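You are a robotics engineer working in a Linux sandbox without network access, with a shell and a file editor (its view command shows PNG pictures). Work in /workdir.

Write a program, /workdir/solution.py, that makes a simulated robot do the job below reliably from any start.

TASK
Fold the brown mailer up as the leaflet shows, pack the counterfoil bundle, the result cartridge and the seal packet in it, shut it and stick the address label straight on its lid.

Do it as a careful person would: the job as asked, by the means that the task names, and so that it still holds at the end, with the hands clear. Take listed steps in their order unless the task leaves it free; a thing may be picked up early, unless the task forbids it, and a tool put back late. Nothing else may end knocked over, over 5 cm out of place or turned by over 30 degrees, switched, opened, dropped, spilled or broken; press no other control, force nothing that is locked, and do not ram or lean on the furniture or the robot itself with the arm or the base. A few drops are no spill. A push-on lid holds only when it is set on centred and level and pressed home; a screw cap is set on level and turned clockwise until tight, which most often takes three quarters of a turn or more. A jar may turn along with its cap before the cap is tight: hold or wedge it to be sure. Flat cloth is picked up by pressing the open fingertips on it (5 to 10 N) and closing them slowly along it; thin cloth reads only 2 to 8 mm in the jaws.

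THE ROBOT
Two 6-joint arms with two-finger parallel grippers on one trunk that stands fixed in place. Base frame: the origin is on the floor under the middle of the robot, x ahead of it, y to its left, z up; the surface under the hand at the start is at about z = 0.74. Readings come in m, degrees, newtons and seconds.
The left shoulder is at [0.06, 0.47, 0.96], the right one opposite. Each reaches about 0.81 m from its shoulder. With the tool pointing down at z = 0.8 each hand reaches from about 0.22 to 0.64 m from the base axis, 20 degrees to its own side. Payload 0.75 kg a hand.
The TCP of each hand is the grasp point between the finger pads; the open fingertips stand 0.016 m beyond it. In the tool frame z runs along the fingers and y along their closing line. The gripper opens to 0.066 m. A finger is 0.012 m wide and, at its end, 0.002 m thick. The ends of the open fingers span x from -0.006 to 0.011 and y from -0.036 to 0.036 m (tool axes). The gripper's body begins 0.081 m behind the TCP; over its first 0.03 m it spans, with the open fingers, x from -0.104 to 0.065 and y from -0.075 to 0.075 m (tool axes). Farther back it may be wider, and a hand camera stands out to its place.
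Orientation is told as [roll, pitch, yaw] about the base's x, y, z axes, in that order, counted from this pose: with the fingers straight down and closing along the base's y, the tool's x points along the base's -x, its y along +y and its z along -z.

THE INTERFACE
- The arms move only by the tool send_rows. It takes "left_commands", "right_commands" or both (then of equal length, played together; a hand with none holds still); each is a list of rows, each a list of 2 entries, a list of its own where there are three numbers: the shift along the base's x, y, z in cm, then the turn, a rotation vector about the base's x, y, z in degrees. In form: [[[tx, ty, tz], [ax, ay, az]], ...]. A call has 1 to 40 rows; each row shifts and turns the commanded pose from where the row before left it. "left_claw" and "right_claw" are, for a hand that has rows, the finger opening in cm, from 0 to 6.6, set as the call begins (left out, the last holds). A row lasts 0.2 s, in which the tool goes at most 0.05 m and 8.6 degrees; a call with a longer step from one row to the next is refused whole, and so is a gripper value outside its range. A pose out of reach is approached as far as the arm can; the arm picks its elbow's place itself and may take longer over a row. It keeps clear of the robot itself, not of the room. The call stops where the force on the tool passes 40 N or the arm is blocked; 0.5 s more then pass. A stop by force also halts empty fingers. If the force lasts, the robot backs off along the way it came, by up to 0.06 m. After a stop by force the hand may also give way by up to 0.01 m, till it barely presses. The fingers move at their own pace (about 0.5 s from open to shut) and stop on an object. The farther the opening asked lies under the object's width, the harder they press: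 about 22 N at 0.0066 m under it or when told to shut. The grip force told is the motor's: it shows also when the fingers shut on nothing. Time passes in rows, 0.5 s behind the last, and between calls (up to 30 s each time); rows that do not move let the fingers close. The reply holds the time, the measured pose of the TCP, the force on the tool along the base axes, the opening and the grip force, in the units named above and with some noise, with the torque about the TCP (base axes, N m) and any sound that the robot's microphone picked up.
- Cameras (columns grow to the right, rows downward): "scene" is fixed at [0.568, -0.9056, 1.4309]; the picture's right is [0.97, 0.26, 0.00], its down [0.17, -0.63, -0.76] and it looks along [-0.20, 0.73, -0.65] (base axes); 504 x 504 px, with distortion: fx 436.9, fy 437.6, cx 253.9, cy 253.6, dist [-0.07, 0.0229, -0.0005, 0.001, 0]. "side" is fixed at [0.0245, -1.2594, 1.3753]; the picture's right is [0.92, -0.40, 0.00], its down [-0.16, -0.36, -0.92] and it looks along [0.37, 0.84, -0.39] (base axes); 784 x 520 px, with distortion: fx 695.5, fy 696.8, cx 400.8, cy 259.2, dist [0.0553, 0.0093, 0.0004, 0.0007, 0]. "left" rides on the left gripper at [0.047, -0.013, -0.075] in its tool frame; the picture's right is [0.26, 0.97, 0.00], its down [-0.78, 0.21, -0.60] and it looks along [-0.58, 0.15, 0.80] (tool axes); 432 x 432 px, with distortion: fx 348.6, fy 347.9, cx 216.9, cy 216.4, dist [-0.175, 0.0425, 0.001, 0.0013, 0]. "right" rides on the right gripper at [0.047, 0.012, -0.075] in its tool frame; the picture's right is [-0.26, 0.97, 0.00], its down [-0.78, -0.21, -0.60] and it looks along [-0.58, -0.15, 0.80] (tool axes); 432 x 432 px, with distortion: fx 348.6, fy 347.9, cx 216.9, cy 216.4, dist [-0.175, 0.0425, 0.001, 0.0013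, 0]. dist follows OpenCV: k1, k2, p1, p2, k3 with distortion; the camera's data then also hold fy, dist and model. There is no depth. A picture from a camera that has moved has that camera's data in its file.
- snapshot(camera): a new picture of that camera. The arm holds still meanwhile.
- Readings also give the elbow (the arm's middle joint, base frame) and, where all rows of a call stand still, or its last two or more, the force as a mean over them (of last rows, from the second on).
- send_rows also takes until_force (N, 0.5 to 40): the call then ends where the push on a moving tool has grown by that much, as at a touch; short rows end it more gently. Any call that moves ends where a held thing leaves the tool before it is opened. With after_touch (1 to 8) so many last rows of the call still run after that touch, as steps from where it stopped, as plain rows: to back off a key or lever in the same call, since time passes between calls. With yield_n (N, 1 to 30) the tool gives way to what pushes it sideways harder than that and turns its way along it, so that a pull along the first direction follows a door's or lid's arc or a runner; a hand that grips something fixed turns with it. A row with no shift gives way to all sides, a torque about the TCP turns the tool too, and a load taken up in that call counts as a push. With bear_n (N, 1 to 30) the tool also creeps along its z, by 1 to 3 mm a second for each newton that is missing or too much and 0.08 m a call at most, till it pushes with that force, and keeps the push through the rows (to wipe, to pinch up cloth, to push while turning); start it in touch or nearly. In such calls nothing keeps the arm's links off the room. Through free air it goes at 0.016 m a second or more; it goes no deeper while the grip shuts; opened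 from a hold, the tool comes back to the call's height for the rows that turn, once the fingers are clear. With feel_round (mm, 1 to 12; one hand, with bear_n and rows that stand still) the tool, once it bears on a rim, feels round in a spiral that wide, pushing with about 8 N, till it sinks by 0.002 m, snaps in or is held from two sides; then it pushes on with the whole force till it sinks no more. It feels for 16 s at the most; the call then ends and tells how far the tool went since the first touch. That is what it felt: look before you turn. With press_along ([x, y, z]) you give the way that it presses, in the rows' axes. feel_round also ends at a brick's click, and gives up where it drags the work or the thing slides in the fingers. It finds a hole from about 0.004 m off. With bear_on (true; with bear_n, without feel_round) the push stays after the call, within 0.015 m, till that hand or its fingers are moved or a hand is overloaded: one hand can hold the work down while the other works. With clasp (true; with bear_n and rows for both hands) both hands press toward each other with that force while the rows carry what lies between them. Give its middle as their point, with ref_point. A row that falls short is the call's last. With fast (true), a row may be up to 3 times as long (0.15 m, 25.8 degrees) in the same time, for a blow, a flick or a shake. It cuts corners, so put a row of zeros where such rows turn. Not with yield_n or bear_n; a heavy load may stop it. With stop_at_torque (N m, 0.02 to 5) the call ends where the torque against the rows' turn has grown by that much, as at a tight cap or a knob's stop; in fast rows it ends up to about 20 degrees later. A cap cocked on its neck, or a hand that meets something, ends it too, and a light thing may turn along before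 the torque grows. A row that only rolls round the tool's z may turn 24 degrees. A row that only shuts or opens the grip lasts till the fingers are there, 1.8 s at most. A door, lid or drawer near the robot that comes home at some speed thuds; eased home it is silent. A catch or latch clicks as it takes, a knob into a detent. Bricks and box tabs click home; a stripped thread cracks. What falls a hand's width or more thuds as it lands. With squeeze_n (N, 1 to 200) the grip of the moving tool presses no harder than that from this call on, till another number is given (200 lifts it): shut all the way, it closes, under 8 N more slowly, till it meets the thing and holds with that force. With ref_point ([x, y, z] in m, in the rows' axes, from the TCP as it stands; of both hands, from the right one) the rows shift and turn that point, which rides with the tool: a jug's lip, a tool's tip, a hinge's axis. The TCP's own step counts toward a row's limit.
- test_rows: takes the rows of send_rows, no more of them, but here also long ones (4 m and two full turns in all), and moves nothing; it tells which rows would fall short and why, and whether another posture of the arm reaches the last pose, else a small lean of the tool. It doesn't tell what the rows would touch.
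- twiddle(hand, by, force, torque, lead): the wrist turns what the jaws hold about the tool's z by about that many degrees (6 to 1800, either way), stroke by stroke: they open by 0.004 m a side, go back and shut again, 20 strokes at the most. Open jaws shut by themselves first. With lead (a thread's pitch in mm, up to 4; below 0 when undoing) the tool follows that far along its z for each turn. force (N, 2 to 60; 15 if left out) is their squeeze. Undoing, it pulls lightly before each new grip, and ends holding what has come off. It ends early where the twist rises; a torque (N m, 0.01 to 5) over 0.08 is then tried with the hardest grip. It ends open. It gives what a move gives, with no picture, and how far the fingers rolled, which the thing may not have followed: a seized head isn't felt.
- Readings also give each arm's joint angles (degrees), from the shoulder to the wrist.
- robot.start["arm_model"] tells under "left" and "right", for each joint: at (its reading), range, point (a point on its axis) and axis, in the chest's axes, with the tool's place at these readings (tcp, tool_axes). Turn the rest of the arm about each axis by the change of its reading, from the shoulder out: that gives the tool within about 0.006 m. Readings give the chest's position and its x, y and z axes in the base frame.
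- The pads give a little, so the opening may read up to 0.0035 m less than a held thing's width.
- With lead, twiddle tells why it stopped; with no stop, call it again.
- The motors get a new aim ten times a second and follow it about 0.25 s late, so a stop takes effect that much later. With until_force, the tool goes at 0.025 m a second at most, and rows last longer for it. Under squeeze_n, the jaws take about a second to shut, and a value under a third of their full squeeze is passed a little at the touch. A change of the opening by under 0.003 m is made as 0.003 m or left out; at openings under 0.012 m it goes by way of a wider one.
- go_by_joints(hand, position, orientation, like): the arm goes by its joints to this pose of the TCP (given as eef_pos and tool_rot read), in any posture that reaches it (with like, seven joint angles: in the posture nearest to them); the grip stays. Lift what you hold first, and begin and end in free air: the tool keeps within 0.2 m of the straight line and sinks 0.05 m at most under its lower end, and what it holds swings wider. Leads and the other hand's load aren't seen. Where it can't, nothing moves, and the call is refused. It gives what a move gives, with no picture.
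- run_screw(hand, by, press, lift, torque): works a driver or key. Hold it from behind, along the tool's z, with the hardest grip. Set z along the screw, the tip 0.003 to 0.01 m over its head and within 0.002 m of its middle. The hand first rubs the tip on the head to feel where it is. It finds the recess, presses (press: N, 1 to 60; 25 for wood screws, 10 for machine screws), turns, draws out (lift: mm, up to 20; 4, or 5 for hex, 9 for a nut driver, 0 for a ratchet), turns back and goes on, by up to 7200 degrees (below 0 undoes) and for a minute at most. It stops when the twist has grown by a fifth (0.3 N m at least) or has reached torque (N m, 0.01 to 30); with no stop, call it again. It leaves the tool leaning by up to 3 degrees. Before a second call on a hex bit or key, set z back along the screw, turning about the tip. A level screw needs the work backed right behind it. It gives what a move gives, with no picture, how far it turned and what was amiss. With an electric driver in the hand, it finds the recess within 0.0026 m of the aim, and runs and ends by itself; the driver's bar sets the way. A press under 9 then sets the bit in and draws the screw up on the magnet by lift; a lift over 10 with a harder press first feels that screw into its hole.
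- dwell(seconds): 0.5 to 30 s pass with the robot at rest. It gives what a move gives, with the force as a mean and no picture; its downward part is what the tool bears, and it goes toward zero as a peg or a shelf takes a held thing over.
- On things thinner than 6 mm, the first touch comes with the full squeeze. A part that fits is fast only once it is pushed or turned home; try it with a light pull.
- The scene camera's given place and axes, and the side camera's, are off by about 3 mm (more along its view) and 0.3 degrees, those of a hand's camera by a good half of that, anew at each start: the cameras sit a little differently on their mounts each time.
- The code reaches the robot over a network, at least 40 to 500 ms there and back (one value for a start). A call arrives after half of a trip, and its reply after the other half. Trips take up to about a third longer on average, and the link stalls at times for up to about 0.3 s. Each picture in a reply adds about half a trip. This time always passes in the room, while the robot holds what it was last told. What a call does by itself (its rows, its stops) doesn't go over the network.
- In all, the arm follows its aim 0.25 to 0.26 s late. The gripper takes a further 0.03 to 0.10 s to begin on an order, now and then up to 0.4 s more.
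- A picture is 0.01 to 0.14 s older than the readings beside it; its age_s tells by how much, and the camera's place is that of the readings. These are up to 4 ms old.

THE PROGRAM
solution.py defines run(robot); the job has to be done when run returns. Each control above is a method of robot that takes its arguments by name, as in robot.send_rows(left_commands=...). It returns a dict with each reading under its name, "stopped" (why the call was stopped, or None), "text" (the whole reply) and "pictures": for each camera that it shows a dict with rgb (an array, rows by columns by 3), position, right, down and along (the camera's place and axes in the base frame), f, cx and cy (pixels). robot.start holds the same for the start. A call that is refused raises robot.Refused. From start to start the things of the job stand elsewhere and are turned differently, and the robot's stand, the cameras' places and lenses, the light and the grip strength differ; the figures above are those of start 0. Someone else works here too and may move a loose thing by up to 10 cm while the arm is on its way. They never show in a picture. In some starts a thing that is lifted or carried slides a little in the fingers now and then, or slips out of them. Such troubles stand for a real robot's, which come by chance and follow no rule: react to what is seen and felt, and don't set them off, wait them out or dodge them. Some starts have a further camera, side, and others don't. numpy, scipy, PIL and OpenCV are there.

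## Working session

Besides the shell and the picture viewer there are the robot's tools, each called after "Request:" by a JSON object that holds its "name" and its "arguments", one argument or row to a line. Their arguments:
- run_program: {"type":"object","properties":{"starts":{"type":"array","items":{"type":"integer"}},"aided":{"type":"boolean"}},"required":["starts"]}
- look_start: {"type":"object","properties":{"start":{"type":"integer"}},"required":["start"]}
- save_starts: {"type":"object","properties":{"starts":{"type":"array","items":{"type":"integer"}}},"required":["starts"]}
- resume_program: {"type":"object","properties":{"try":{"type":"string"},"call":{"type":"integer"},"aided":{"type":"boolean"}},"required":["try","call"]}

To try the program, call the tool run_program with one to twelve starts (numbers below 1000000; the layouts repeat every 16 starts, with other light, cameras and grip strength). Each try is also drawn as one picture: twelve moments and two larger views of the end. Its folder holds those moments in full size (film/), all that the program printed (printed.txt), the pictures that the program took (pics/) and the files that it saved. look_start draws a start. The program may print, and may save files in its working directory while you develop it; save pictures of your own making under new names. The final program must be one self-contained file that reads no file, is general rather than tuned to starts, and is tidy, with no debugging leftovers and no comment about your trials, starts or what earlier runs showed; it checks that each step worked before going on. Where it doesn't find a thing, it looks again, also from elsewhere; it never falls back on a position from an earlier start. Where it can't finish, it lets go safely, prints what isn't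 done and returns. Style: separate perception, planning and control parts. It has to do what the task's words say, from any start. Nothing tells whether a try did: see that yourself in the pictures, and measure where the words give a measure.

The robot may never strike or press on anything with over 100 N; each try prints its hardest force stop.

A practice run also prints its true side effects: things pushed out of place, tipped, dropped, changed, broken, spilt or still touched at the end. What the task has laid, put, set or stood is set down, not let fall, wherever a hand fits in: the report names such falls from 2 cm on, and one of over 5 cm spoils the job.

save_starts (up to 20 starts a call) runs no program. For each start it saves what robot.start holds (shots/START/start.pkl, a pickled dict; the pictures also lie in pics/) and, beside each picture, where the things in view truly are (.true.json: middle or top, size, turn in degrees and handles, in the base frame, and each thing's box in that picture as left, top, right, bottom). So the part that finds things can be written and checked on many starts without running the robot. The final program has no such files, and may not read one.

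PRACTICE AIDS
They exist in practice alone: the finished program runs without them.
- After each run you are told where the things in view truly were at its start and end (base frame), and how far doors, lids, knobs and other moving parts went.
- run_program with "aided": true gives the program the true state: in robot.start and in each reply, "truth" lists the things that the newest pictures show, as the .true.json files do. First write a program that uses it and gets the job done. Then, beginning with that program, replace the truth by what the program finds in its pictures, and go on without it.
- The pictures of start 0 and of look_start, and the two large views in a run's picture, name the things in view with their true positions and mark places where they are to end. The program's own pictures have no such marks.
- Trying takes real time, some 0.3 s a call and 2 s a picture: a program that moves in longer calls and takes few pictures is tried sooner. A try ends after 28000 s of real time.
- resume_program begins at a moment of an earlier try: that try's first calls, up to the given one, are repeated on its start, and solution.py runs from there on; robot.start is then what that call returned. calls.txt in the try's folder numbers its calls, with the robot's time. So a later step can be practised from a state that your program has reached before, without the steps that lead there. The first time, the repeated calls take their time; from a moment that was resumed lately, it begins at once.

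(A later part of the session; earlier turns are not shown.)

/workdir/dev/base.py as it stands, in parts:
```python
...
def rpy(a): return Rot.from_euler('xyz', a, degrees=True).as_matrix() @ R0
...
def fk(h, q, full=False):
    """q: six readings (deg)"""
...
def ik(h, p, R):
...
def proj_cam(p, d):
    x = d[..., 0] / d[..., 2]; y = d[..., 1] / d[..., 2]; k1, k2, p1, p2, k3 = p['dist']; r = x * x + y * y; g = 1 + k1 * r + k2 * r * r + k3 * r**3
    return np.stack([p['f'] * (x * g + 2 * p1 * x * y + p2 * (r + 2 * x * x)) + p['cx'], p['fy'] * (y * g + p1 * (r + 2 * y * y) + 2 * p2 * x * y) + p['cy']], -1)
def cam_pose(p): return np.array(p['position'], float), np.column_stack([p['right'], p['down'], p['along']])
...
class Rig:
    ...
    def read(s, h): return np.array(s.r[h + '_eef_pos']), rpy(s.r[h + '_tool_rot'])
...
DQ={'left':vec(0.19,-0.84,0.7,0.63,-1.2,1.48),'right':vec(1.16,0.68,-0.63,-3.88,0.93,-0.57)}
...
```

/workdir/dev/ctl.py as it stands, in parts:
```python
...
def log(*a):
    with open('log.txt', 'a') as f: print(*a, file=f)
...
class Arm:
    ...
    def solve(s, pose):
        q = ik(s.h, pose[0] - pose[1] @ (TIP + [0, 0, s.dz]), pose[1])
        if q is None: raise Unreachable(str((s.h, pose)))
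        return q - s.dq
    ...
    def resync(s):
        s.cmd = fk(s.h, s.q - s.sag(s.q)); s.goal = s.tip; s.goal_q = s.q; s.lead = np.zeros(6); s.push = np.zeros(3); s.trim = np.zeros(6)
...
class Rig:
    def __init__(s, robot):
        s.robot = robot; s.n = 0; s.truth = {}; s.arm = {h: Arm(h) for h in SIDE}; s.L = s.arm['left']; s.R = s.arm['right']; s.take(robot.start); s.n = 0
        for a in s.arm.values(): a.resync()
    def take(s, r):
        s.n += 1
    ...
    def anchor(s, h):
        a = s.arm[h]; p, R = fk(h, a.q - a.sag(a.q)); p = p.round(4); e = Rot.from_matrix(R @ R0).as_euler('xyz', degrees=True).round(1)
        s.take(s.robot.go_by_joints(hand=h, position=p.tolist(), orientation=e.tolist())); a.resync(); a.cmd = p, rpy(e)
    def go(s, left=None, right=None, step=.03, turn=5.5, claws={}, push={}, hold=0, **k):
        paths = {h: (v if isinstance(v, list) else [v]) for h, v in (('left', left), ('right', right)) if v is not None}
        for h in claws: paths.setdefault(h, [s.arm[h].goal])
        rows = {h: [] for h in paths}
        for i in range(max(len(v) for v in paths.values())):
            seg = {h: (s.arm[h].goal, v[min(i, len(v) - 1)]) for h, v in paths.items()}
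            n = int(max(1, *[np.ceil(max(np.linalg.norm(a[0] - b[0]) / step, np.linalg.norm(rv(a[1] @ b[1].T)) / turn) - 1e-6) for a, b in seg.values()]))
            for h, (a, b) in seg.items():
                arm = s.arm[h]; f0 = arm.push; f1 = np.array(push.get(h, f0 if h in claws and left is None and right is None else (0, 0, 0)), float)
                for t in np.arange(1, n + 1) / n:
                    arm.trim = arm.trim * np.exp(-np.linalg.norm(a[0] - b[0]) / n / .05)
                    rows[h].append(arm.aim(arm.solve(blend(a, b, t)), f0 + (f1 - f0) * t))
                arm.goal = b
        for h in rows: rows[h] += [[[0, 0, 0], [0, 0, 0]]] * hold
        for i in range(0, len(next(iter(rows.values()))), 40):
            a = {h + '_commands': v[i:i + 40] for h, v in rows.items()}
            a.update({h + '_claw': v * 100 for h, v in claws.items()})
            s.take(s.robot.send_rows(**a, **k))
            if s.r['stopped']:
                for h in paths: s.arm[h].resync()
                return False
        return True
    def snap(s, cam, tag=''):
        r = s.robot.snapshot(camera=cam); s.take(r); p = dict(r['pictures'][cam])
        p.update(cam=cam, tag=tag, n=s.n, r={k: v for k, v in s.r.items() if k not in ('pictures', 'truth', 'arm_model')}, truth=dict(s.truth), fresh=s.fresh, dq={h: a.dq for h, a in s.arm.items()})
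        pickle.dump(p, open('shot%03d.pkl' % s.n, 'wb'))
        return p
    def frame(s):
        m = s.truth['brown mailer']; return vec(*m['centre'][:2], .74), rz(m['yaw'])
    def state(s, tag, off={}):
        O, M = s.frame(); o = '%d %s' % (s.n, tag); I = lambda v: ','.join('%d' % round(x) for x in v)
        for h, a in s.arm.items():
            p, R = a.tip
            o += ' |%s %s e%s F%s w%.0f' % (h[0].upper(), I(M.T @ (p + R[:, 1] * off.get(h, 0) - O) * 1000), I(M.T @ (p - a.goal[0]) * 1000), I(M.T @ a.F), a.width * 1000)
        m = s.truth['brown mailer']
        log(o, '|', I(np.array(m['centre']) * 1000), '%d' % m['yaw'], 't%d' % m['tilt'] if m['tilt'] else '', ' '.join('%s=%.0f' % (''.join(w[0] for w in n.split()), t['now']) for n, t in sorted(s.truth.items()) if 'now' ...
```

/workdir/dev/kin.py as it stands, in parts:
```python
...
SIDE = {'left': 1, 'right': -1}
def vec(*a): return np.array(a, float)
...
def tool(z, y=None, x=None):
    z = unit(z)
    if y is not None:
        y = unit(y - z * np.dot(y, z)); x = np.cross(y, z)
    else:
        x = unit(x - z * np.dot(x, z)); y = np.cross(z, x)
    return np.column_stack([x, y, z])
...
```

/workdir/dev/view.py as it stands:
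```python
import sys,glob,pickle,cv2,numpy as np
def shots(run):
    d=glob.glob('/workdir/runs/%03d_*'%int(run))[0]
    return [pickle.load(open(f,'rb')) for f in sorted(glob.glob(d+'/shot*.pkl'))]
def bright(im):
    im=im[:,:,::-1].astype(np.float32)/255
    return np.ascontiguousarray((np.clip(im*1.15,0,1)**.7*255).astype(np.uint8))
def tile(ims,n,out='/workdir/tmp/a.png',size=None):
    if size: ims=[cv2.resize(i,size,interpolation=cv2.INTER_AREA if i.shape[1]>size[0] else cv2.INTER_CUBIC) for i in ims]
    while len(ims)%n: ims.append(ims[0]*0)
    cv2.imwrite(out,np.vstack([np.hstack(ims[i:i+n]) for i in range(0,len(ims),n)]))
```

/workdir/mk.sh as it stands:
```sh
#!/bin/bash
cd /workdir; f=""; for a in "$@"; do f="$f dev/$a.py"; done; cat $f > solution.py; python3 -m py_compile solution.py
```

Request:
{"name": "run_program", "arguments": {
  "starts": [3],
  "aided": true
}}

```text
start 3: the program ran to its end; ended at 33 s after 29 calls; force stops 0; side effects: returns box is still touched; picture: runs/009_start3/film.png
truly, at the start (base frame, m): brown mailer middle [0.337, -0.001, 0.741], turned -89.0 degrees; counterfoil bundle middle [0.413, 0.277, 0.748], turned 15.0 degrees; brown mailer inside top [0.341, -0.001, 0.743], turned -89.0 degrees; result cartridge middle [0.472, 0.382, 0.748], turned -10.0 degrees; seal packet middle [0.528, 0.241, 0.748], turned 38.0 degrees; address label middle [0.43, -0.353, 0.815], turned -99.0 degrees; brown mailer left inner wall middle [0.334, 0.191, 0.741], turned to -0.0 degrees (shut 90.0, open 0.0); brown mailer right front ear middle [0.255, -0.11, 0.741], turned to -0.0 degrees (shut 90.0, open 0.0); brown mailer front wall middle [0.253, -0.002, 0.741], turned to -0.0 degrees (shut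 90.0, open 0.0); brown mailer right outer wall middle [0.338, -0.122, 0.741], turned to -0.0 degrees (shut 90.0, open 0.0); brown mailer left wall top middle [0.335, 0.156, 0.741], turned to -0.0 degrees (shut 90.0, open 0.0); brown mailer right wall top middle [0.338, -0.158, 0.741], turned to -0.0 degrees (shut 90.0, open 0.0); brown mailer right inner wall middle [0.339, -0.193, 0.741], turned to -0.0 degrees (shut 90.0, open 0.0); brown mailer right back ear middle [0.42, -0.108, 0.741], turned to 0.0 degrees (shut 90.0, open 0.0); brown mailer left outer wall middle [0.335, 0.12, 0.741], turned to -0.0 degrees (shut 90.0, open 0.0); brown mailer left back ear middle [0.418, 0.107, 0.741], turned to 0.0 degrees (shut 90.0, open 0.0)
truly, at the end (base frame, m): brown mailer middle [0.337, -0.001, 0.741], turned -89.0 degrees; counterfoil bundle middle [0.413, 0.277, 0.748], turned 15.0 degrees; brown mailer inside top [0.341, -0.001, 0.743], turned -89.0 degrees; result cartridge middle [0.472, 0.382, 0.748], turned -10.0 degrees; seal packet middle [0.528, 0.241, 0.748], turned 38.0 degrees; address label middle [0.43, -0.353, 0.815], turned -99.0 degrees; brown mailer left outer wall middle [0.335, 0.12, 0.742], turned to 0.0 degrees (shut 90.0, open 0.0); brown mailer front wall middle [0.254, -0.003, 0.742], turned to 0.0 degrees (shut 90.0, open 0.0); brown mailer back wall middle [0.421, 0.001, 0.741], turned to -0.0 degrees (shut 90.0, open 0.0); brown mailer left front ear middle [0.253, 0.105, 0.742], turned to 0.0 degrees (shut 90.0, open 0.0); brown mailer left back ear middle [0.418, 0.108, 0.742], turned to 0.0 degrees (shut 90.0, open 0.0); brown mailer left wall top middle [0.334, 0.156, 0.742], turned to -0.0 degrees (shut 90.0, open 0.0); brown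 mailer right inner wall middle [0.341, -0.193, 0.743], turned to 0.8 degrees (shut 90.0, open 0.0); brown mailer right wall top middle [0.34, -0.158, 0.742], turned to 0.7 degrees (shut 90.0, open 0.0); brown mailer right outer wall middle [0.34, -0.122, 0.742], turned to 0.3 degrees (shut 90.0, open 0.0); brown mailer left inner wall middle [0.334, 0.191, 0.742], turned to -0.0 degrees (shut 90.0, open 0.0)
truly, parts that move: brown mailer left inner wall turns from 90 (shut) to 0 (open) degrees: -0 at the start, -0 to -0 on the way, -0 at the end; brown mailer right front ear turns from 90 (shut) to 0 (open) degrees: -0 at the start, -0 to -0 on the way, -0 at the end; brown mailer front wall turns from 90 (shut) to 0 (open) degrees: -0 at the start, -0 to -0 on the way, 0 at the end; brown mailer right outer wall turns from 90 (shut) to 0 (open) degrees: -0 at the start, -0 to 1.4 on the way, 0.3 at the end; brown mailer left wall top turns from 90 (shut) to 0 (open) degrees: -0 at the start, -0 to -0 on the way, -0 at the end; brown mailer right wall top turns from 90 (shut) to 0 (open) degrees: -0 at the start, -0 to 3.5 on the way, 0.7 at the end; brown mailer right inner wall turns from 90 (shut) to 0 (open) degrees: -0 at the start, -0 to 3.4 on the way, 0.8 at the end; brown mailer right back ear turns from 90 (shut) to 0 (open) degrees: 0 at the start, 0 to 0 on the way, 0 at the end
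```

```bash
cd /workdir; ./lg
```

```text
5 above |L -31,-2,15 e-1,-2,0 F0,0,2 w0 |R 230,-2,13 e2,-2,-2 F2,-2,2 w66 | 337,-1,741 -89  
6 down |L -32,-2,4 e-2,-2,0 F-3,-1,4 w0 |R 229,0,2 e1,0,-1 F2,-3,2 w66 | 337,-1,741 -89  
7 press |L -33,-2,3 e-2,-2,-1 F-2,0,16 w0 |R 228,0,2 e1,0,-1 F2,-3,3 w66 | 337,-2,741 -89  
8 z1 |L -33,-2,3 e-2,-2,-1 F-2,-1,17 w0 |R 228,1,2 e0,1,1 F0,0,2 w66 | 337,-2,741 -89  
9 z0 |L -33,-2,3 e-2,-2,-1 F-3,0,17 w0 |R 228,1,1 e0,2,1 F0,0,2 w66 | 337,-2,741 -89  
10 in 225 |L -33,-2,3 e-2,-2,-1 F-2,0,17 w0 |R 228,1,0 e3,1,-1 F4,-1,2 w66 | 337,-2,741 -89  
11 in 223 |L -33,-2,3 e-2,-2,-1 F-3,-2,17 w0 |R 228,2,0 e5,3,-1 F6,-3,3 w66 | 337,-2,741 -89  
12 in 221 |L -33,-2,3 e-2,-2,-1 F-2,-1,17 w0 |R 228,3,-1 e7,3,-1 F7,-5,7 w66 | 337,-2,741 -89  
13 in 219 |L -33,-2,3 e-2,-2,-1 F-2,0,17 w0 |R 227,3,0 e8,4,-1 F10,-8,11 w66 | 337,-2,741 -89  
15 arc 2 |L -32,-2,3 e-2,-2,-1 F-4,-2,20 w0 |R 228,3,1 e9,3,-5 F6,0,-4 w66 | 337,-1,741 -89  
16 arc 4 |L -32,-2,3 e-2,-2,-1 F-2,-1,18 w0 |R 227,5,6 e9,5,-4 F5,1,-4 w66 | 337,-1,741 -89  riw=1 row=1 rwt=1
17 arc 6 |L -32,-2,3 e-2,-2,-1 F-2,-1,16 w0 |R 227,5,12 e9,6,-3 F5,1,-4 w66 | 337,-1,741 -89  riw=3 row=1 rwt=4
18 arc 10 |L -32,-2,3 e-2,-2,-1 F-1,-1,15 w0 |R 218,1,23 e1,1,-1 F0,1,-4 w66 | 337,-1,741 -89  riw=1 rwt=1
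21 arc 15 |L -32,-2,3 e-2,-2,-1 F-1,0,16 w0 |R 215,0,35 e1,0,0 F0,0,-4 w66 | 337,-1,741 -89  riw=1 rwt=1
22 arc 20 |L -32,-2,3 e-2,-2,-1 F-2,-1,16 w0 |R 213,1,46 e2,1,0 F0,0,-3 w66 | 337,-1,741 -89  riw=1 rwt=1
23 arc 30 |L -32,-2,3 e-2,-2,-1 F-1,0,16 w0 |R 203,0,66 e1,0,-1 F-1,0,-3 w66 | 337,-1,741 -89  riw=1 rwt=1
26 arc 40 |L -32,-2,3 e-2,-2,-1 F-1,-1,16 w0 |R 190,1,85 e1,0,0 F-1,0,-4 w66 | 337,-1,741 -89  riw=1 rwt=1
27 away |L -32,-2,3 e-2,-2,-1 F-2,-1,16 w0 |R 241,0,99 e1,0,-2 F-3,4,-3 w66 | 337,-1,741 -89  riw=1 rwt=1
29 wait |L -32,-2,3 e-2,-2,-1 F-2,-1,15 w0 |R 241,-1,99 e1,-1,-2 F-2,4,-3 w66 | 337,-1,741 -89  riw=1 rwt=1
```

```bash
cd /workdir
cat > dev/e5.py <<'E'
def cs(a): return np.cos(np.radians(a)),np.sin(np.radians(a))
def run(robot):
    g=Rig(robot); g.L.dq=vec(0.19,-0.84,0.7,0.63,-1.2,1.48); g.R.dq=vec(1.16,0.68,-0.63,-3.88,0.93,-0.57); g.L.dz=.0045
    for h in SIDE: g.anchor(h)
    def W(x,y,z): O,M=g.frame(); return O+M@vec(x,y,z)/1000
    M=g.frame()[1]
    RL=M@tool(vec(1,0,-1),x=vec(0,-1,0))
    RR=M@tool(vec(-.7,0,-1),x=vec(0,-1,0)); yf=-.034*np.sign(RR[2,1])
    st=lambda t:g.state(t,{'right':yf})
    F=lambda x,y,z:(W(x,y,z)-RR[:,1]*yf,RR)
    g.go(left=(W(-50,0,60),RL),right=F(230,25,100),claws={'left':0})
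    g.go(left=(W(-50,0,15),RL),right=F(228,25,15),step=.015); g.snap('scene'); st('above')
    g.go(left=(W(-50,0,4),RL),right=F(228,25,3),step=.004); st('down')
    g.go(left=g.L.goal,push={'left':(0,0,-10)},hold=2); st('press')
    g.go(right=F(228,25,0)); st('z')
    g.go(right=F(219,25,.5),step=.003); st('in')
    g.go(right=[F(88+131*cs(a)[0],25,1+131*cs(a)[1]) for a in (4,9,15)],step=.02); st('arc')
    g.go(right=F(230,25,35)); st('off')
    g.go(right=F(230,25,1),step=.006); st('down')
    g.go(right=F(215,25,2),step=.004); st('in'); g.snap('right')
    g.go(right=F(200,25,6),step=.004); st('in')
    g.go(right=F(190,25,50),step=.01); st('up')
    g.go(right=F(240,0,10),step=.01); st('off')
    yf=0
    g.go(right=F(240,0,5),claws={'right':0},step=.01); st('closed')
    g.go(right=F(140,0,8),step=.01); st('under'); g.snap('scene')
    a0=10
    for a1 in (60,90,120):
        g.go(right=[F(88+50*cs(a)[0]+3*cs(a)[1],0,2+50*cs(a)[1]) for a in range(a0,a1+1,10)],step=.01); st('arc %d'%a1); g.snap('scene')
        g.go(right=[F(88+50*cs(a)[0]+3*cs(a)[1],0,2+50*cs(a)[1]) for a in range(a1,a0,-10)]+[F(200,0,8)],step=.02); st('back'); g.snap('scene')
    g.go(right=g.R.goal,hold=30); st('wait')
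    g.take(robot.dwell(seconds=30)); st('wait')
    g.take(robot.dwell(seconds=30)); st('wait')
E
./mk.sh kin ctl e5
```

```text
(no output)
```

Request:
{"name": "run_program", "arguments": {
  "starts": [3],
  "aided": true
}}

```text
start 3: the program ran to its end; ended at 116 s after 35 calls; force stops 0; side effects: returns cartridge on the floor; returns stubs on the floor; returns seals on the floor; returns box right roll is still touched; returns box right inner is still touched; picture: runs/010_start3/film.png
truly, at the start (base frame, m): brown mailer middle [0.337, -0.001, 0.741], turned -89.0 degrees; counterfoil bundle middle [0.413, 0.277, 0.748], turned 15.0 degrees; brown mailer inside top [0.341, -0.001, 0.743], turned -89.0 degrees; result cartridge middle [0.472, 0.382, 0.748], turned -10.0 degrees; seal packet middle [0.528, 0.241, 0.748], turned 38.0 degrees; address label middle [0.43, -0.353, 0.815], turned -99.0 degrees; brown mailer left inner wall middle [0.334, 0.191, 0.741], turned to -0.0 degrees (shut 90.0, open 0.0); brown mailer right front ear middle [0.255, -0.11, 0.741], turned to -0.0 degrees (shut 90.0, open 0.0); brown mailer front wall middle [0.253, -0.002, 0.741], turned to -0.0 degrees (shut 90.0, open 0.0); brown mailer right outer wall middle [0.338, -0.122, 0.741], turned to -0.0 degrees (shut 90.0, open 0.0); brown mailer left wall top middle [0.335, 0.156, 0.741], turned to -0.0 degrees (shut 90.0, open 0.0); brown mailer right wall top middle [0.338, -0.158, 0.741], turned to -0.0 degrees (shut 90.0, open 0.0); brown mailer right inner wall middle [0.339, -0.193, 0.741], turned to -0.0 degrees (shut 90.0, open 0.0); brown mailer right back ear middle [0.42, -0.108, 0.741], turned to 0.0 degrees (shut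 90.0, open 0.0); brown mailer left outer wall middle [0.335, 0.12, 0.741], turned to -0.0 degrees (shut 90.0, open 0.0); brown mailer left back ear middle [0.418, 0.107, 0.741], turned to 0.0 degrees (shut 90.0, open 0.0)
truly, at the end (base frame, m): brown mailer middle [0.225, 0.161, 0.742], turned -42.0 degrees; counterfoil bundle middle [0.055, 0.841, 0.008], turned -52.0 degrees; brown mailer inside top [0.228, 0.164, 0.743], turned -42.0 degrees; result cartridge middle [0.722, 0.953, 0.008], turned 179.0 degrees; seal packet middle [0.178, 0.609, 0.008], turned 124.0 degrees; address label middle [0.43, -0.353, 0.815], turned -99.0 degrees; brown mailer right wall top middle [0.342, 0.056, 0.742], turned to 9.8 degrees (shut 90.0, open 0.0); brown mailer right inner wall middle [0.344, 0.055, 0.774], turned to 81.9 degrees (shut 90.0, open 0.0); brown mailer right outer wall middle [0.315, 0.08, 0.741], turned to -0.0 degrees (shut 90.0, open 0.0); brown mailer right front ear middle [0.25, 0.028, 0.742], turned to 0.1 degrees (shut 90.0, open 0.0); brown mailer right back ear middle [0.361, 0.151, 0.742], turned to 0.1 degrees (shut 90.0, open 0.0); brown mailer front wall middle [0.169, 0.099, 0.741], turned to -0.0 degrees (shut 90.0, open 0.0); brown mailer right lid wing middle [0.412, 0.217, 0.742], turned to 0.1 degrees (shut 90.0, open 0.0); brown mailer back wall middle [0.282, 0.224, 0.741], turned to -0.0 degrees (shut 90.0, open 0.0); brown mailer lid middle [0.337, 0.285, 0.741], turned to 0.0 degrees (shut 90.0, open 0.0); brown mailer left front ear middle [0.09, 0.172, 0.741], turned to -0.0 degrees (shut 90.0, open 0.0)
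truly, parts that move: brown mailer left inner wall turns from 90 (shut) to 0 (open) degrees: -0 at the start, -0 to -0 on the way, -0 at the end; brown mailer right front ear turns from 90 (shut) to 0 (open) degrees: -0 at the start, -0 to 0.1 on the way, 0.1 at the end; brown mailer front wall turns from 90 (shut) to 0 (open) degrees: -0 at the start, -0 to -0 on the way, -0 at the end; brown mailer right outer wall turns from 90 (shut) to 0 (open) degrees: -0 at the start, -0.1 to 23.2 on the way, -0 at the end; brown mailer left wall top turns from 90 (shut) to 0 (open) degrees: -0 at the start, -0 to -0 on the way, -0 at the end; brown mailer right wall top turns from 90 (shut) to 0 (open) degrees: -0 at the start, -0.2 to 21 on the way, 9.8 at the end; brown mailer right inner wall turns from 90 (shut) to 0 (open) degrees: -0 at the start, -0.1 to 95.6 on the way, 81.9 at the end; brown mailer right back ear turns from 90 (shut) to 0 (open) degrees: 0 at the start, 0 to 0.1 on the way, 0.1 at the end
```

```bash
cd /workdir; ./lg
```

```text
5 above |L -51,-2,15 e-1,-2,0 F-4,-3,3 w0 |R 230,23,12 e2,-2,-3 F2,-2,2 w66 | 337,-1,741 -89  
6 down |L -51,-1,4 e-1,-1,0 F-3,-2,3 w0 |R 229,24,2 e1,-1,-1 F1,-2,3 w66 | 337,-1,741 -89  
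7 press |L -51,-1,2 e-1,-1,-2 F-4,-2,13 w0 |R 229,24,2 e1,0,-1 F1,-3,3 w66 | 337,-1,741 -89  
8 z |L -51,-1,2 e-1,-1,-2 F-4,-2,12 w0 |R 229,25,0 e1,0,0 F2,-4,2 w66 | 337,-1,741 -89  
9 in |L -51,-1,2 e-1,-1,-2 F-4,-1,14 w0 |R 225,28,0 e6,3,-1 F6,-3,4 w66 | 337,-1,741 -89  
10 arc |L -51,-1,2 e-1,-1,-2 F-3,-2,12 w0 |R 216,25,34 e1,-1,-1 F0,0,-3 w66 | 337,-1,741 -89  riw=1 rwt=1
11 off |L -51,-1,2 e-1,-1,-2 F-3,-1,12 w0 |R 232,24,34 e2,-1,-1 F-2,3,-4 w66 | 337,-1,741 -89  riw=1 rwt=1
12 down |L -51,-1,2 e-1,-1,-2 F-3,-1,12 w0 |R 233,24,1 e3,0,-1 F2,-4,2 w66 | 337,-1,741 -89  riw=1 rwt=1
13 in |L -51,-1,2 e-1,-1,-2 F-3,-1,13 w0 |R 221,28,1 e6,3,-2 F3,-3,1 w66 | 337,-1,741 -89  riw=1 row=2 rwt=1
15 in |L -51,-1,2 e-1,-1,-2 F-3,-2,13 w0 |R 204,26,3 e4,1,-3 F4,-3,2 w66 | 337,-1,741 -89  riw=4 row=7 rwt=4
16 up |L -51,-1,2 e-1,-1,-2 F-3,-1,13 w0 |R 191,25,49 e1,0,-1 F0,1,-5 w66 | 337,-1,741 -89  riw=7 row=23 rwt=8
17 off |L -51,-1,2 e-1,-1,-2 F-2,-2,13 w0 |R 241,0,9 e1,0,-1 F-1,0,2 w66 | 337,-1,741 -89  riw=1 row=7 rwt=1
   !! 18 ['stopped in row 4 (right hand): the held thing left the tool; the commanded pose is now the measured one']
18 closed |L -50,0,2 e0,-1,-2 F-1,-1,4 w0 |R 241,0,4 e0,0,0 F1,0,-1 w0 | 336,-1,741 -89  riw=1 row=4 rwt=1
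19 under |L 36,-9,3 e0,-1,-1 F-1,0,0 w0 |R 227,3,6 e0,-1,-2 F3,-3,3 w0 | 346,85,742 -93  row=5
21 arc 60 |L 127,-11,4 e0,0,0 F-2,1,1 w0 |R 213,1,42 e6,4,-3 F2,1,-3 w0 | 354,176,742 -93  riw=15 row=2 rwt=21
23 back |L 158,-13,4 e-1,1,0 F-1,0,0 w0 |R 234,-7,6 e1,1,-2 F-4,4,-4 w0 | 348,209,742 -89  riw=35 rwt=8
25 arc 90 |L 156,-13,3 e-17,26,-1 F-16,2,7 w0 |R 146,23,42 e41,40,-10 F30,-11,8 w0 | 356,225,742 -84  riw=96 rwt=17
   !! 27 ['heard: thud, thud, thud']
27 back |L 148,-12,2 e-4,-1,-2 F0,0,1 w0 |R 199,-16,8 e1,-1,0 F3,7,-4 w0 | 202,121,741 -24  riw=50 rwt=9
   !! 29 ['stopped in row 18 (right hand): the arm was blocked (hand on something outside); the commanded pose is now the measured one']
29 arc 120 |L 152,-15,3 e-5,-7,-1 F-4,2,4 w0 |R 163,-1,38 e0,0,0 F0,0,0 w0 | 229,164,742 -44  riw=80 rwt=12
   !! 31 ['stopped in row 7 (right hand): the arm was blocked; the commanded pose is now the measured one']
31 back |L 152,-15,3 e-6,-5,-1 F-1,0,3 w0 |R 164,21,34 e0,0,0 F0,1,0 w0 | 225,162,742 -42  riw=82 rwt=10
33 wait |L 152,-15,3 e-6,-5,-1 F0,0,2 w0 |R 164,21,34 e0,0,0 F0,1,0 w0 | 225,162,742 -42  riw=82 rwt=10
34 wait |L 152,-15,3 e-6,-5,-1 F1,0,2 w0 |R 164,21,34 e0,0,0 F1,1,0 w0 | 225,162,742 -42  riw=82 rwt=10
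35 wait |L 152,-14,3 e-6,-5,-1 F1,0,1 w0 |R 163,22,34 e0,0,0 F1,1,0 w0 | 225,161,742 -42  riw=82 rwt=10
```

```bash
cd /workdir
python3 - <<'E'
s=open('/workdir/dev/ctl.py').read()
s=s.replace("""                for h in paths: s.arm[h].resync()
                return False""","""                for a in s.arm.values(): a.resync()
                s.state('stopped'); s.snap('scene'); raise RuntimeError(s.r['stopped'])""")
open('/workdir/dev/ctl.py','w').write(s)
s=open('/workdir/dev/e5.py').read()
s=s.replace("g.go(right=F(240,0,5),claws={'right':0},step=.01); st('closed')","g.go(right=F(245,0,45)); g.go(claws={'right':0}); g.go(right=F(240,0,4),step=.01); st('closed')")
s=s.replace("def W(x,y,z): O,M=g.frame(); return","O,M=g.frame()\n    def W(x,y,z): return")
open('/workdir/dev/e5.py','w').write(s)
E
./mk.sh kin ctl e5
```

```text
(no output)
```

Request:
{"name": "run_program", "arguments": {
  "starts": [3],
  "aided": true
}}

```text
start 3: the program ran to its end; ended at 116 s after 37 calls; force stops 0; side effects: returns box is still touched; picture: runs/011_start3/film.png
truly, at the start (base frame, m): brown mailer middle [0.337, -0.001, 0.741], turned -89.0 degrees; counterfoil bundle middle [0.413, 0.277, 0.748], turned 15.0 degrees; brown mailer inside top [0.341, -0.001, 0.743], turned -89.0 degrees; result cartridge middle [0.472, 0.382, 0.748], turned -10.0 degrees; seal packet middle [0.528, 0.241, 0.748], turned 38.0 degrees; address label middle [0.43, -0.353, 0.815], turned -99.0 degrees; brown mailer left inner wall middle [0.334, 0.191, 0.741], turned to -0.0 degrees (shut 90.0, open 0.0); brown mailer right front ear middle [0.255, -0.11, 0.741], turned to -0.0 degrees (shut 90.0, open 0.0); brown mailer front wall middle [0.253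, -0.002, 0.741], turned to -0.0 degrees (shut 90.0, open 0.0); brown mailer right outer wall middle [0.338, -0.122, 0.741], turned to -0.0 degrees (shut 90.0, open 0.0); brown mailer left wall top middle [0.335, 0.156, 0.741], turned to -0.0 degrees (shut 90.0, open 0.0); brown mailer right wall top middle [0.338, -0.158, 0.741], turned to -0.0 degrees (shut 90.0, open 0.0); brown mailer right inner wall middle [0.339, -0.193, 0.741], turned to -0.0 degrees (shut 90.0, open 0.0); brown mailer right back ear middle [0.42, -0.108, 0.741], turned to 0.0 degrees (shut 90.0, open 0.0); brown mailer left outer wall middle [0.335, 0.12, 0.741], turned to -0.0 degrees (shut 90.0, open 0.0); brown mailer left back ear middle [0.418, 0.107, 0.741], turned to 0.0 degrees (shut 90.0, open 0.0)
truly, at the end (base frame, m): brown mailer middle [0.337, 0.068, 0.741], turned -87.0 degrees; counterfoil bundle middle [0.418, 0.28, 0.748], turned 12.0 degrees; brown mailer inside top [0.341, 0.069, 0.743], turned -87.0 degrees; result cartridge middle [0.472, 0.382, 0.748], turned -10.0 degrees; seal packet middle [0.529, 0.247, 0.748], turned 33.0 degrees; address label middle [0.43, -0.353, 0.815], turned -99.0 degrees; brown mailer back wall middle [0.421, 0.073, 0.741], turned to 0.0 degrees (shut 90.0, open 0.0); brown mailer front wall middle [0.254, 0.064, 0.742], turned to 0.0 degrees (shut 90.0, open 0.0); brown mailer right inner wall middle [0.347, -0.113, 0.782], turned to 17.1 degrees (shut 90.0, open 0.0); brown mailer right outer wall middle [0.344, -0.051, 0.75], turned to 15.8 degrees (shut 90.0, open 0.0); brown mailer right wall top middle [0.346, -0.085, 0.761], turned to 7.0 degrees (shut 90.0, open 0.0); brown mailer left outer wall middle [0.331, 0.189, 0.742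], turned to 0.0 degrees (shut 90.0, open 0.0); brown mailer right back ear middle [0.426, -0.034, 0.742], turned to 0.0 degrees (shut 90.0, open 0.0); brown mailer right front ear middle [0.261, -0.044, 0.742], turned to 0.1 degrees (shut 90.0, open 0.0); brown mailer left back ear middle [0.414, 0.18, 0.742], turned to 0.1 degrees (shut 90.0, open 0.0); brown mailer left front ear middle [0.249, 0.171, 0.742], turned to 0.0 degrees (shut 90.0, open 0.0)
truly, parts that move: brown mailer left inner wall turns from 90 (shut) to 0 (open) degrees: -0 at the start, -0 to -0 on the way, -0 at the end; brown mailer right front ear turns from 90 (shut) to 0 (open) degrees: -0 at the start, -0 to 0.1 on the way, 0.1 at the end; brown mailer front wall turns from 90 (shut) to 0 (open) degrees: -0 at the start, -0 to -0 on the way, 0 at the end; brown mailer right outer wall turns from 90 (shut) to 0 (open) degrees: -0 at the start, -0 to 38.4 on the way, 15.8 at the end; brown mailer left wall top turns from 90 (shut) to 0 (open) degrees: -0 at the start, -0 to -0 on the way, -0 at the end; brown mailer right wall top turns from 90 (shut) to 0 (open) degrees: -0 at the start, -0 to 19.4 on the way, 7 at the end; brown mailer right inner wall turns from 90 (shut) to 0 (open) degrees: -0 at the start, -0 to 37.6 on the way, 17.1 at the end; brown mailer right back ear turns from 90 (shut) to 0 (open) degrees: 0 at the start, 0 to 0 on the way, 0 at the end
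```

```bash
cd /workdir; ./lg | tail -n +6
```

```text
10 arc |L -51,-1,2 e-1,-1,-2 F-4,-2,13 w0 |R 216,25,34 e2,0,-1 F0,1,-4 w66 | 337,-1,741 -89  riw=1 rwt=1
11 off |L -51,-1,2 e-1,-1,-2 F-4,-2,13 w0 |R 232,24,34 e2,-2,-2 F-2,3,-3 w66 | 337,-1,741 -89  riw=1 rwt=1
12 down |L -51,-1,2 e-1,-1,-2 F-3,-2,12 w0 |R 231,24,1 e1,-1,0 F1,-3,2 w66 | 337,-1,741 -89  riw=1 rwt=1
13 in |L -51,-1,2 e-1,-1,-2 F-2,-2,14 w0 |R 221,28,1 e6,3,-2 F4,-4,2 w66 | 337,-1,741 -89  riw=1 row=2 rwt=2
15 in |L -51,-1,2 e-1,-1,-2 F-3,-1,13 w0 |R 205,28,4 e5,3,-2 F4,-3,3 w66 | 337,-1,741 -89  riw=4 row=7 rwt=5
16 up |L -51,-1,2 e-1,-1,-2 F-3,-3,12 w0 |R 192,26,50 e2,1,-1 F0,1,-5 w66 | 337,-1,741 -89  riw=7 row=23 rwt=8
17 off |L -51,-1,2 e-1,-1,-2 F-2,-2,13 w0 |R 241,0,9 e1,0,-1 F0,1,2 w66 | 337,-1,741 -89  riw=1 row=7 rwt=1
20 closed |L -51,-1,2 e-1,-1,-2 F-3,-2,12 w0 |R 241,1,3 e1,1,-1 F1,-3,3 w0 | 337,-1,741 -89  riw=1 row=7 rwt=1
21 under |L 14,-1,2 e-2,1,-2 F-3,-1,14 w0 |R 224,3,4 e18,11,-4 F13,-2,3 w0 | 337,65,741 -87  riw=1 row=7 rwt=1
23 arc 60 |L 16,-1,2 e-2,1,-2 F-1,-1,11 w0 |R 189,-3,46 e5,5,1 F2,1,-3 w0 | 337,67,741 -87  riw=38 row=5 rwt=19
25 back |L 16,-1,2 e-2,1,-2 F-2,1,13 w0 |R 270,-11,7 e2,0,-1 F-2,4,-4 w0 | 337,67,741 -87  riw=16 row=7 rwt=6
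27 arc 90 |L 16,-1,2 e-2,1,-2 F-3,-1,11 w0 |R 163,-4,51 e4,2,-1 F4,-4,2 w0 | 337,67,741 -87  riw=37 row=21 rwt=19
29 back |L 16,-1,2 e-2,1,-2 F-3,0,11 w0 |R 268,-12,9 e1,-1,1 F-2,3,-5 w0 | 337,67,741 -87  riw=17 row=8 rwt=7
31 arc 120 |L 17,-1,2 e-2,1,-2 F-3,-1,11 w0 |R 145,2,46 e11,7,0 F12,-7,8 w0 | 337,68,741 -87  riw=27 row=38 rwt=15
33 back |L 18,-1,2 e-2,1,-2 F-3,0,13 w0 |R 270,-11,8 e0,0,0 F-3,4,-4 w0 | 337,69,741 -87  riw=17 row=16 rwt=7
35 wait |L 18,-1,2 e-2,1,-2 F-3,-1,13 w0 |R 270,-11,8 e0,0,0 F-2,4,-4 w0 | 337,69,741 -87  riw=17 row=16 rwt=7
36 wait |L 18,-1,2 e-2,1,-2 F-2,-1,12 w0 |R 270,-11,8 e0,0,0 F-2,4,-4 w0 | 337,69,741 -87  riw=17 row=16 rwt=7
37 wait |L 17,-1,2 e-2,1,-2 F-2,-1,12 w0 |R 269,-11,8 e0,0,0 F-2,4,-4 w0 | 337,68,741 -87  riw=17 row=16 rwt=7
```

```bash
cd /workdir
cat > tmp/fing.py <<'E'
import sys; sys.path.insert(0,'/workdir/dev')
from base import *
from view import *
S=[s for s in shots(5) if s['tag']=='finger' and s['cam']=='left']
ims=[]
for i,mode,off in ((1,'x',0),(4,'x',0),(3,'y',0.004)):
    s=S[i]; T={}
    for h in SIDE:
        p0,R=np.array(s['r'][h+'_eef_pos']),rpy(s['r'][h+'_tool_rot']); T[h]=(p0,R,*fk(h,ik(h,p0,R)+DQ[h]))
    p0,R,p,Rt=T['left']; c,Cc=cam_pose(s); dR=Rt@R.T; c=p+dR@(c-p0)+Rt@vec(-.25,-2.2,2.6)/1000; Cc=dR@Cc
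    X,Z=np.meshgrid(np.arange(-.12,.1,.0005),np.arange(-.24,.03,.0005))
    P=np.stack([X,X*0+off,Z] if mode=='x' else [X*0+off,X,Z],-1)@T['right'][3].T+T['right'][2]
    print(T['right'][3].T@(c-T['right'][2]))
    uv=proj_cam(s,(P-c)@Cc).astype(np.float32)
    im=bright(cv2.remap(s['rgb'],uv[...,0],uv[...,1],cv2.INTER_CUBIC)); o=im.copy()
    for k in range(-240,120,20):
        cv2.line(o,(0,(k+240)*2),(500,(k+240)*2),(0,255,0) if k%100 else (0,0,255),1); cv2.line(o,((k+120)*2,0),((k+120)*2,600),(0,255,0) if k%100 else (0,0,255),1)
    ims.append(cv2.addWeighted(im,.7,o,.3,0))
tile(ims,3)
E
python3 tmp/fing.py
```

```text
[-0.0325  0.2372 -0.1685]
[ 0.0255 -0.231  -0.1781]
[-0.2344 -0.0275 -0.1702]
```

View /workdir/tmp/a.png

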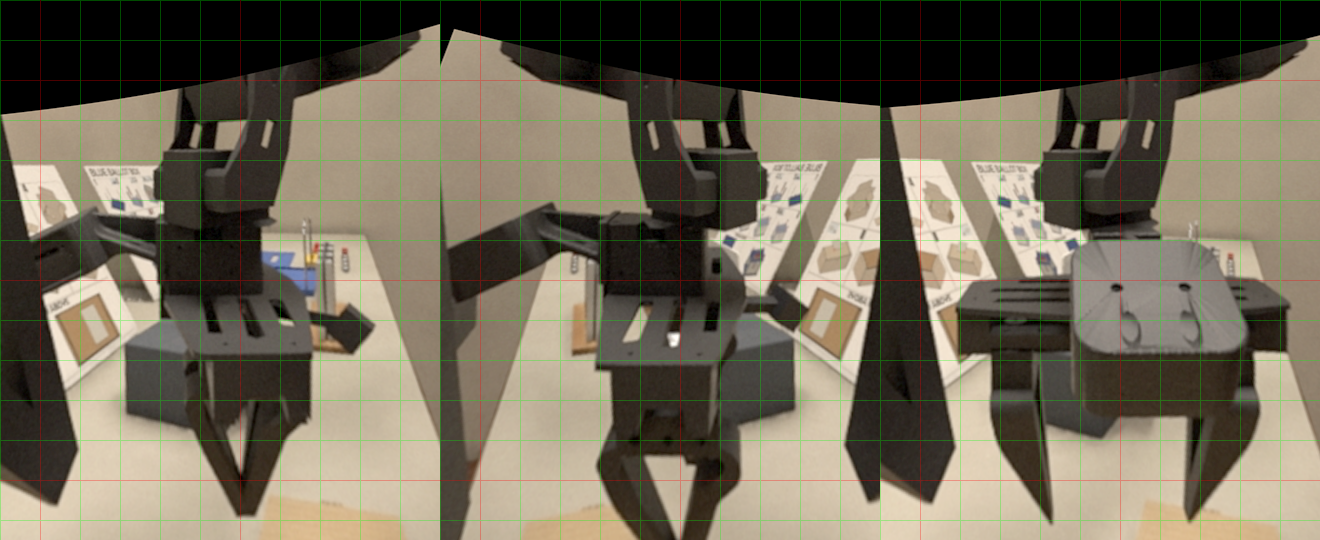

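```bash
cd /workdir
python3 - <<'E'
s=open('/workdir/dev/ctl.py').read()
s=s.replace("'%s=%.0f' %","'%s=%.3g' %").replace("t['now']) for n, t in sorted","t['now'] if abs(t['now']) < 10 else round(t['now'])) for n, t in sorted").replace("abs(t['now']) > .5","abs(t['now']) > .25")
s+='''
def cs(a): return np.cos(np.radians(a)),np.sin(np.radians(a))
def begin3(robot):
    g=Rig(robot); g.L.dq=vec(0.19,-0.84,0.7,0.63,-1.2,1.48); g.R.dq=vec(1.16,0.68,-0.63,-3.88,0.93,-0.57); g.L.dz=.0045
    for h in SIDE: g.anchor(h)
    return g
def frame(g):
    O,M=g.frame()
    return (lambda x,y,z:O+M@vec(x,y,z)/1000),M
'''
open('/workdir/dev/ctl.py','w').write(s)
E
cat > dev/e6.py <<'E'
def run(robot):
    g=begin3(robot); W,M=frame(g)
    T={h:M@tool(vec(.4*SIDE[h],0,-1),x=vec(0,-1,0)) for h in SIDE}
    B=lambda y,z:{h:(W(-100*SIDE[h],y,z),T[h]) for h in SIDE}
    g.go(**B(0,50),claws={'left':0,'right':0}); g.go(**B(0,12),step=.015); g.go(**B(0,3),step=.004)
    P={h:(0,0,-5) for h in SIDE}
    g.go(**B(0,3),push=P); g.state('press')
    g.go(**B(35,3),push=P,step=.008); g.state('drag')
    g.go(**B(75,3),push=P,step=.008); g.state('drag')
    g.go(**B(75,60)); W,M=frame(g)
    RL=M@tool(vec(1,0,-1),x=vec(0,-1,0))
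    g.go(left=(W(-55,-20,15),RL),claws={'right':.066},right=g.R.goal); g.go(left=(W(-55,-20,3),RL),step=.004); g.go(left=g.L.goal,push={'left':(0,0,-16)},hold=2)
    for phi,x in ((5,30),(15,30),(25,30),(33,30)):
        RR=M@tool(vec(0,cs(phi)[1],-cs(phi)[0]),x=vec(-1,0,0)); yf=-.0335*np.sign(RR[2,1])
        st=lambda t:g.state(t,{'right':yf})
        F=lambda x,y,z:(W(x,y,z)-RR[:,1]*yf,RR)
        log(g.R.solve(F(x,-122,0)))
        g.go(right=F(x,-122,20)); g.go(right=F(x,-122,0),step=.004); 
        if phi==5: g.snap('scene')
        st('down %d'%phi)
        g.go(right=F(x,-116.5,.5),step=.003,push={'right':M@vec(0,6,0)}); st('in')
        for a in (4,8,14,20):
            g.go(right=F(x,-51.5-65*cs(a)[0],.5+65*cs(a)[1]),step=.006,push={'right':M@vec(0,6,0)}); st('arc')
        g.go(right=F(x,-125,35)); st('off'); W,M=frame(g)
E
./mk.sh kin ctl e6
```

```text
(no output)
```

Request:
{"name": "run_program", "arguments": {
  "starts": [3],
  "aided": true
}}

```text
start 3: the program ran to its end; ended at 51 s after 45 calls; force stops 0; side effects: returns box is still touched; picture: runs/012_start3/film.png
truly, at the start (base frame, m): brown mailer middle [0.337, -0.001, 0.741], turned -89.0 degrees; counterfoil bundle middle [0.413, 0.277, 0.748], turned 15.0 degrees; brown mailer inside top [0.341, -0.001, 0.743], turned -89.0 degrees; result cartridge middle [0.472, 0.382, 0.748], turned -10.0 degrees; seal packet middle [0.528, 0.241, 0.748], turned 38.0 degrees; address label middle [0.43, -0.353, 0.815], turned -99.0 degrees; brown mailer left inner wall middle [0.334, 0.191, 0.741], turned to -0.0 degrees (shut 90.0, open 0.0); brown mailer right front ear middle [0.255, -0.11, 0.741], turned to -0.0 degrees (shut 90.0, open 0.0); brown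 mailer front wall middle [0.253, -0.002, 0.741], turned to -0.0 degrees (shut 90.0, open 0.0); brown mailer right outer wall middle [0.338, -0.122, 0.741], turned to -0.0 degrees (shut 90.0, open 0.0); brown mailer left wall top middle [0.335, 0.156, 0.741], turned to -0.0 degrees (shut 90.0, open 0.0); brown mailer right wall top middle [0.338, -0.158, 0.741], turned to -0.0 degrees (shut 90.0, open 0.0); brown mailer right inner wall middle [0.339, -0.193, 0.741], turned to -0.0 degrees (shut 90.0, open 0.0); brown mailer right back ear middle [0.42, -0.108, 0.741], turned to 0.0 degrees (shut 90.0, open 0.0); brown mailer left outer wall middle [0.335, 0.12, 0.741], turned to -0.0 degrees (shut 90.0, open 0.0); brown mailer left back ear middle [0.418, 0.107, 0.741], turned to 0.0 degrees (shut 90.0, open 0.0)
truly, at the end (base frame, m): brown mailer middle [0.406, 0.001, 0.741], turned -88.0 degrees; counterfoil bundle middle [0.413, 0.277, 0.748], turned 15.0 degrees; brown mailer inside top [0.41, 0.002, 0.743], turned -88.0 degrees; result cartridge middle [0.472, 0.382, 0.748], turned -10.0 degrees; seal packet middle [0.528, 0.241, 0.748], turned 38.0 degrees; address label middle [0.43, -0.353, 0.815], turned -99.0 degrees; brown mailer left outer wall middle [0.402, 0.122, 0.742], turned to 0.0 degrees (shut 90.0, open 0.0); brown mailer left front ear middle [0.32, 0.106, 0.742], turned to 0.0 degrees (shut 90.0, open 0.0); brown mailer left wall top middle [0.401, 0.158, 0.742], turned to 0.0 degrees (shut 90.0, open 0.0); brown mailer front wall middle [0.323, -0.001, 0.741], turned to 0.0 degrees (shut 90.0, open 0.0); brown mailer left back ear middle [0.485, 0.112, 0.742], turned to 0.0 degrees (shut 90.0, open 0.0); brown mailer back wall middle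 [0.491, 0.004, 0.742], turned to 0.0 degrees (shut 90.0, open 0.0); brown mailer right front ear middle [0.327, -0.109, 0.742], turned to 0.0 degrees (shut 90.0, open 0.0); brown mailer left inner wall middle [0.4, 0.193, 0.742], turned to 0.0 degrees (shut 90.0, open 0.0); brown mailer right outer wall middle [0.41, -0.119, 0.742], turned to 0.0 degrees (shut 90.0, open 0.0); brown mailer left lid wing middle [0.569, 0.108, 0.742], turned to 0.0 degrees (shut 90.0, open 0.0)
truly, parts that move: brown mailer left inner wall turns from 90 (shut) to 0 (open) degrees: -0 at the start, -0 to -0 on the way, 0 at the end; brown mailer right front ear turns from 90 (shut) to 0 (open) degrees: -0 at the start, -0 to -0 on the way, 0 at the end; brown mailer front wall turns from 90 (shut) to 0 (open) degrees: -0 at the start, -0 to 5.7 on the way, 0 at the end; brown mailer right outer wall turns from 90 (shut) to 0 (open) degrees: -0 at the start, -0 to -0 on the way, 0 at the end; brown mailer left wall top turns from 90 (shut) to 0 (open) degrees: -0 at the start, -0 to -0 on the way, 0 at the end; brown mailer right wall top turns from 90 (shut) to 0 (open) degrees: -0 at the start, -0 to 0.1 on the way, 0.1 at the end; brown mailer right inner wall turns from 90 (shut) to 0 (open) degrees: -0 at the start, -0 to -0 on the way, 0 at the end; brown mailer right back ear turns from 90 (shut) to 0 (open) degrees: 0 at the start, 0 to 0 on the way, 0 at the end
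```

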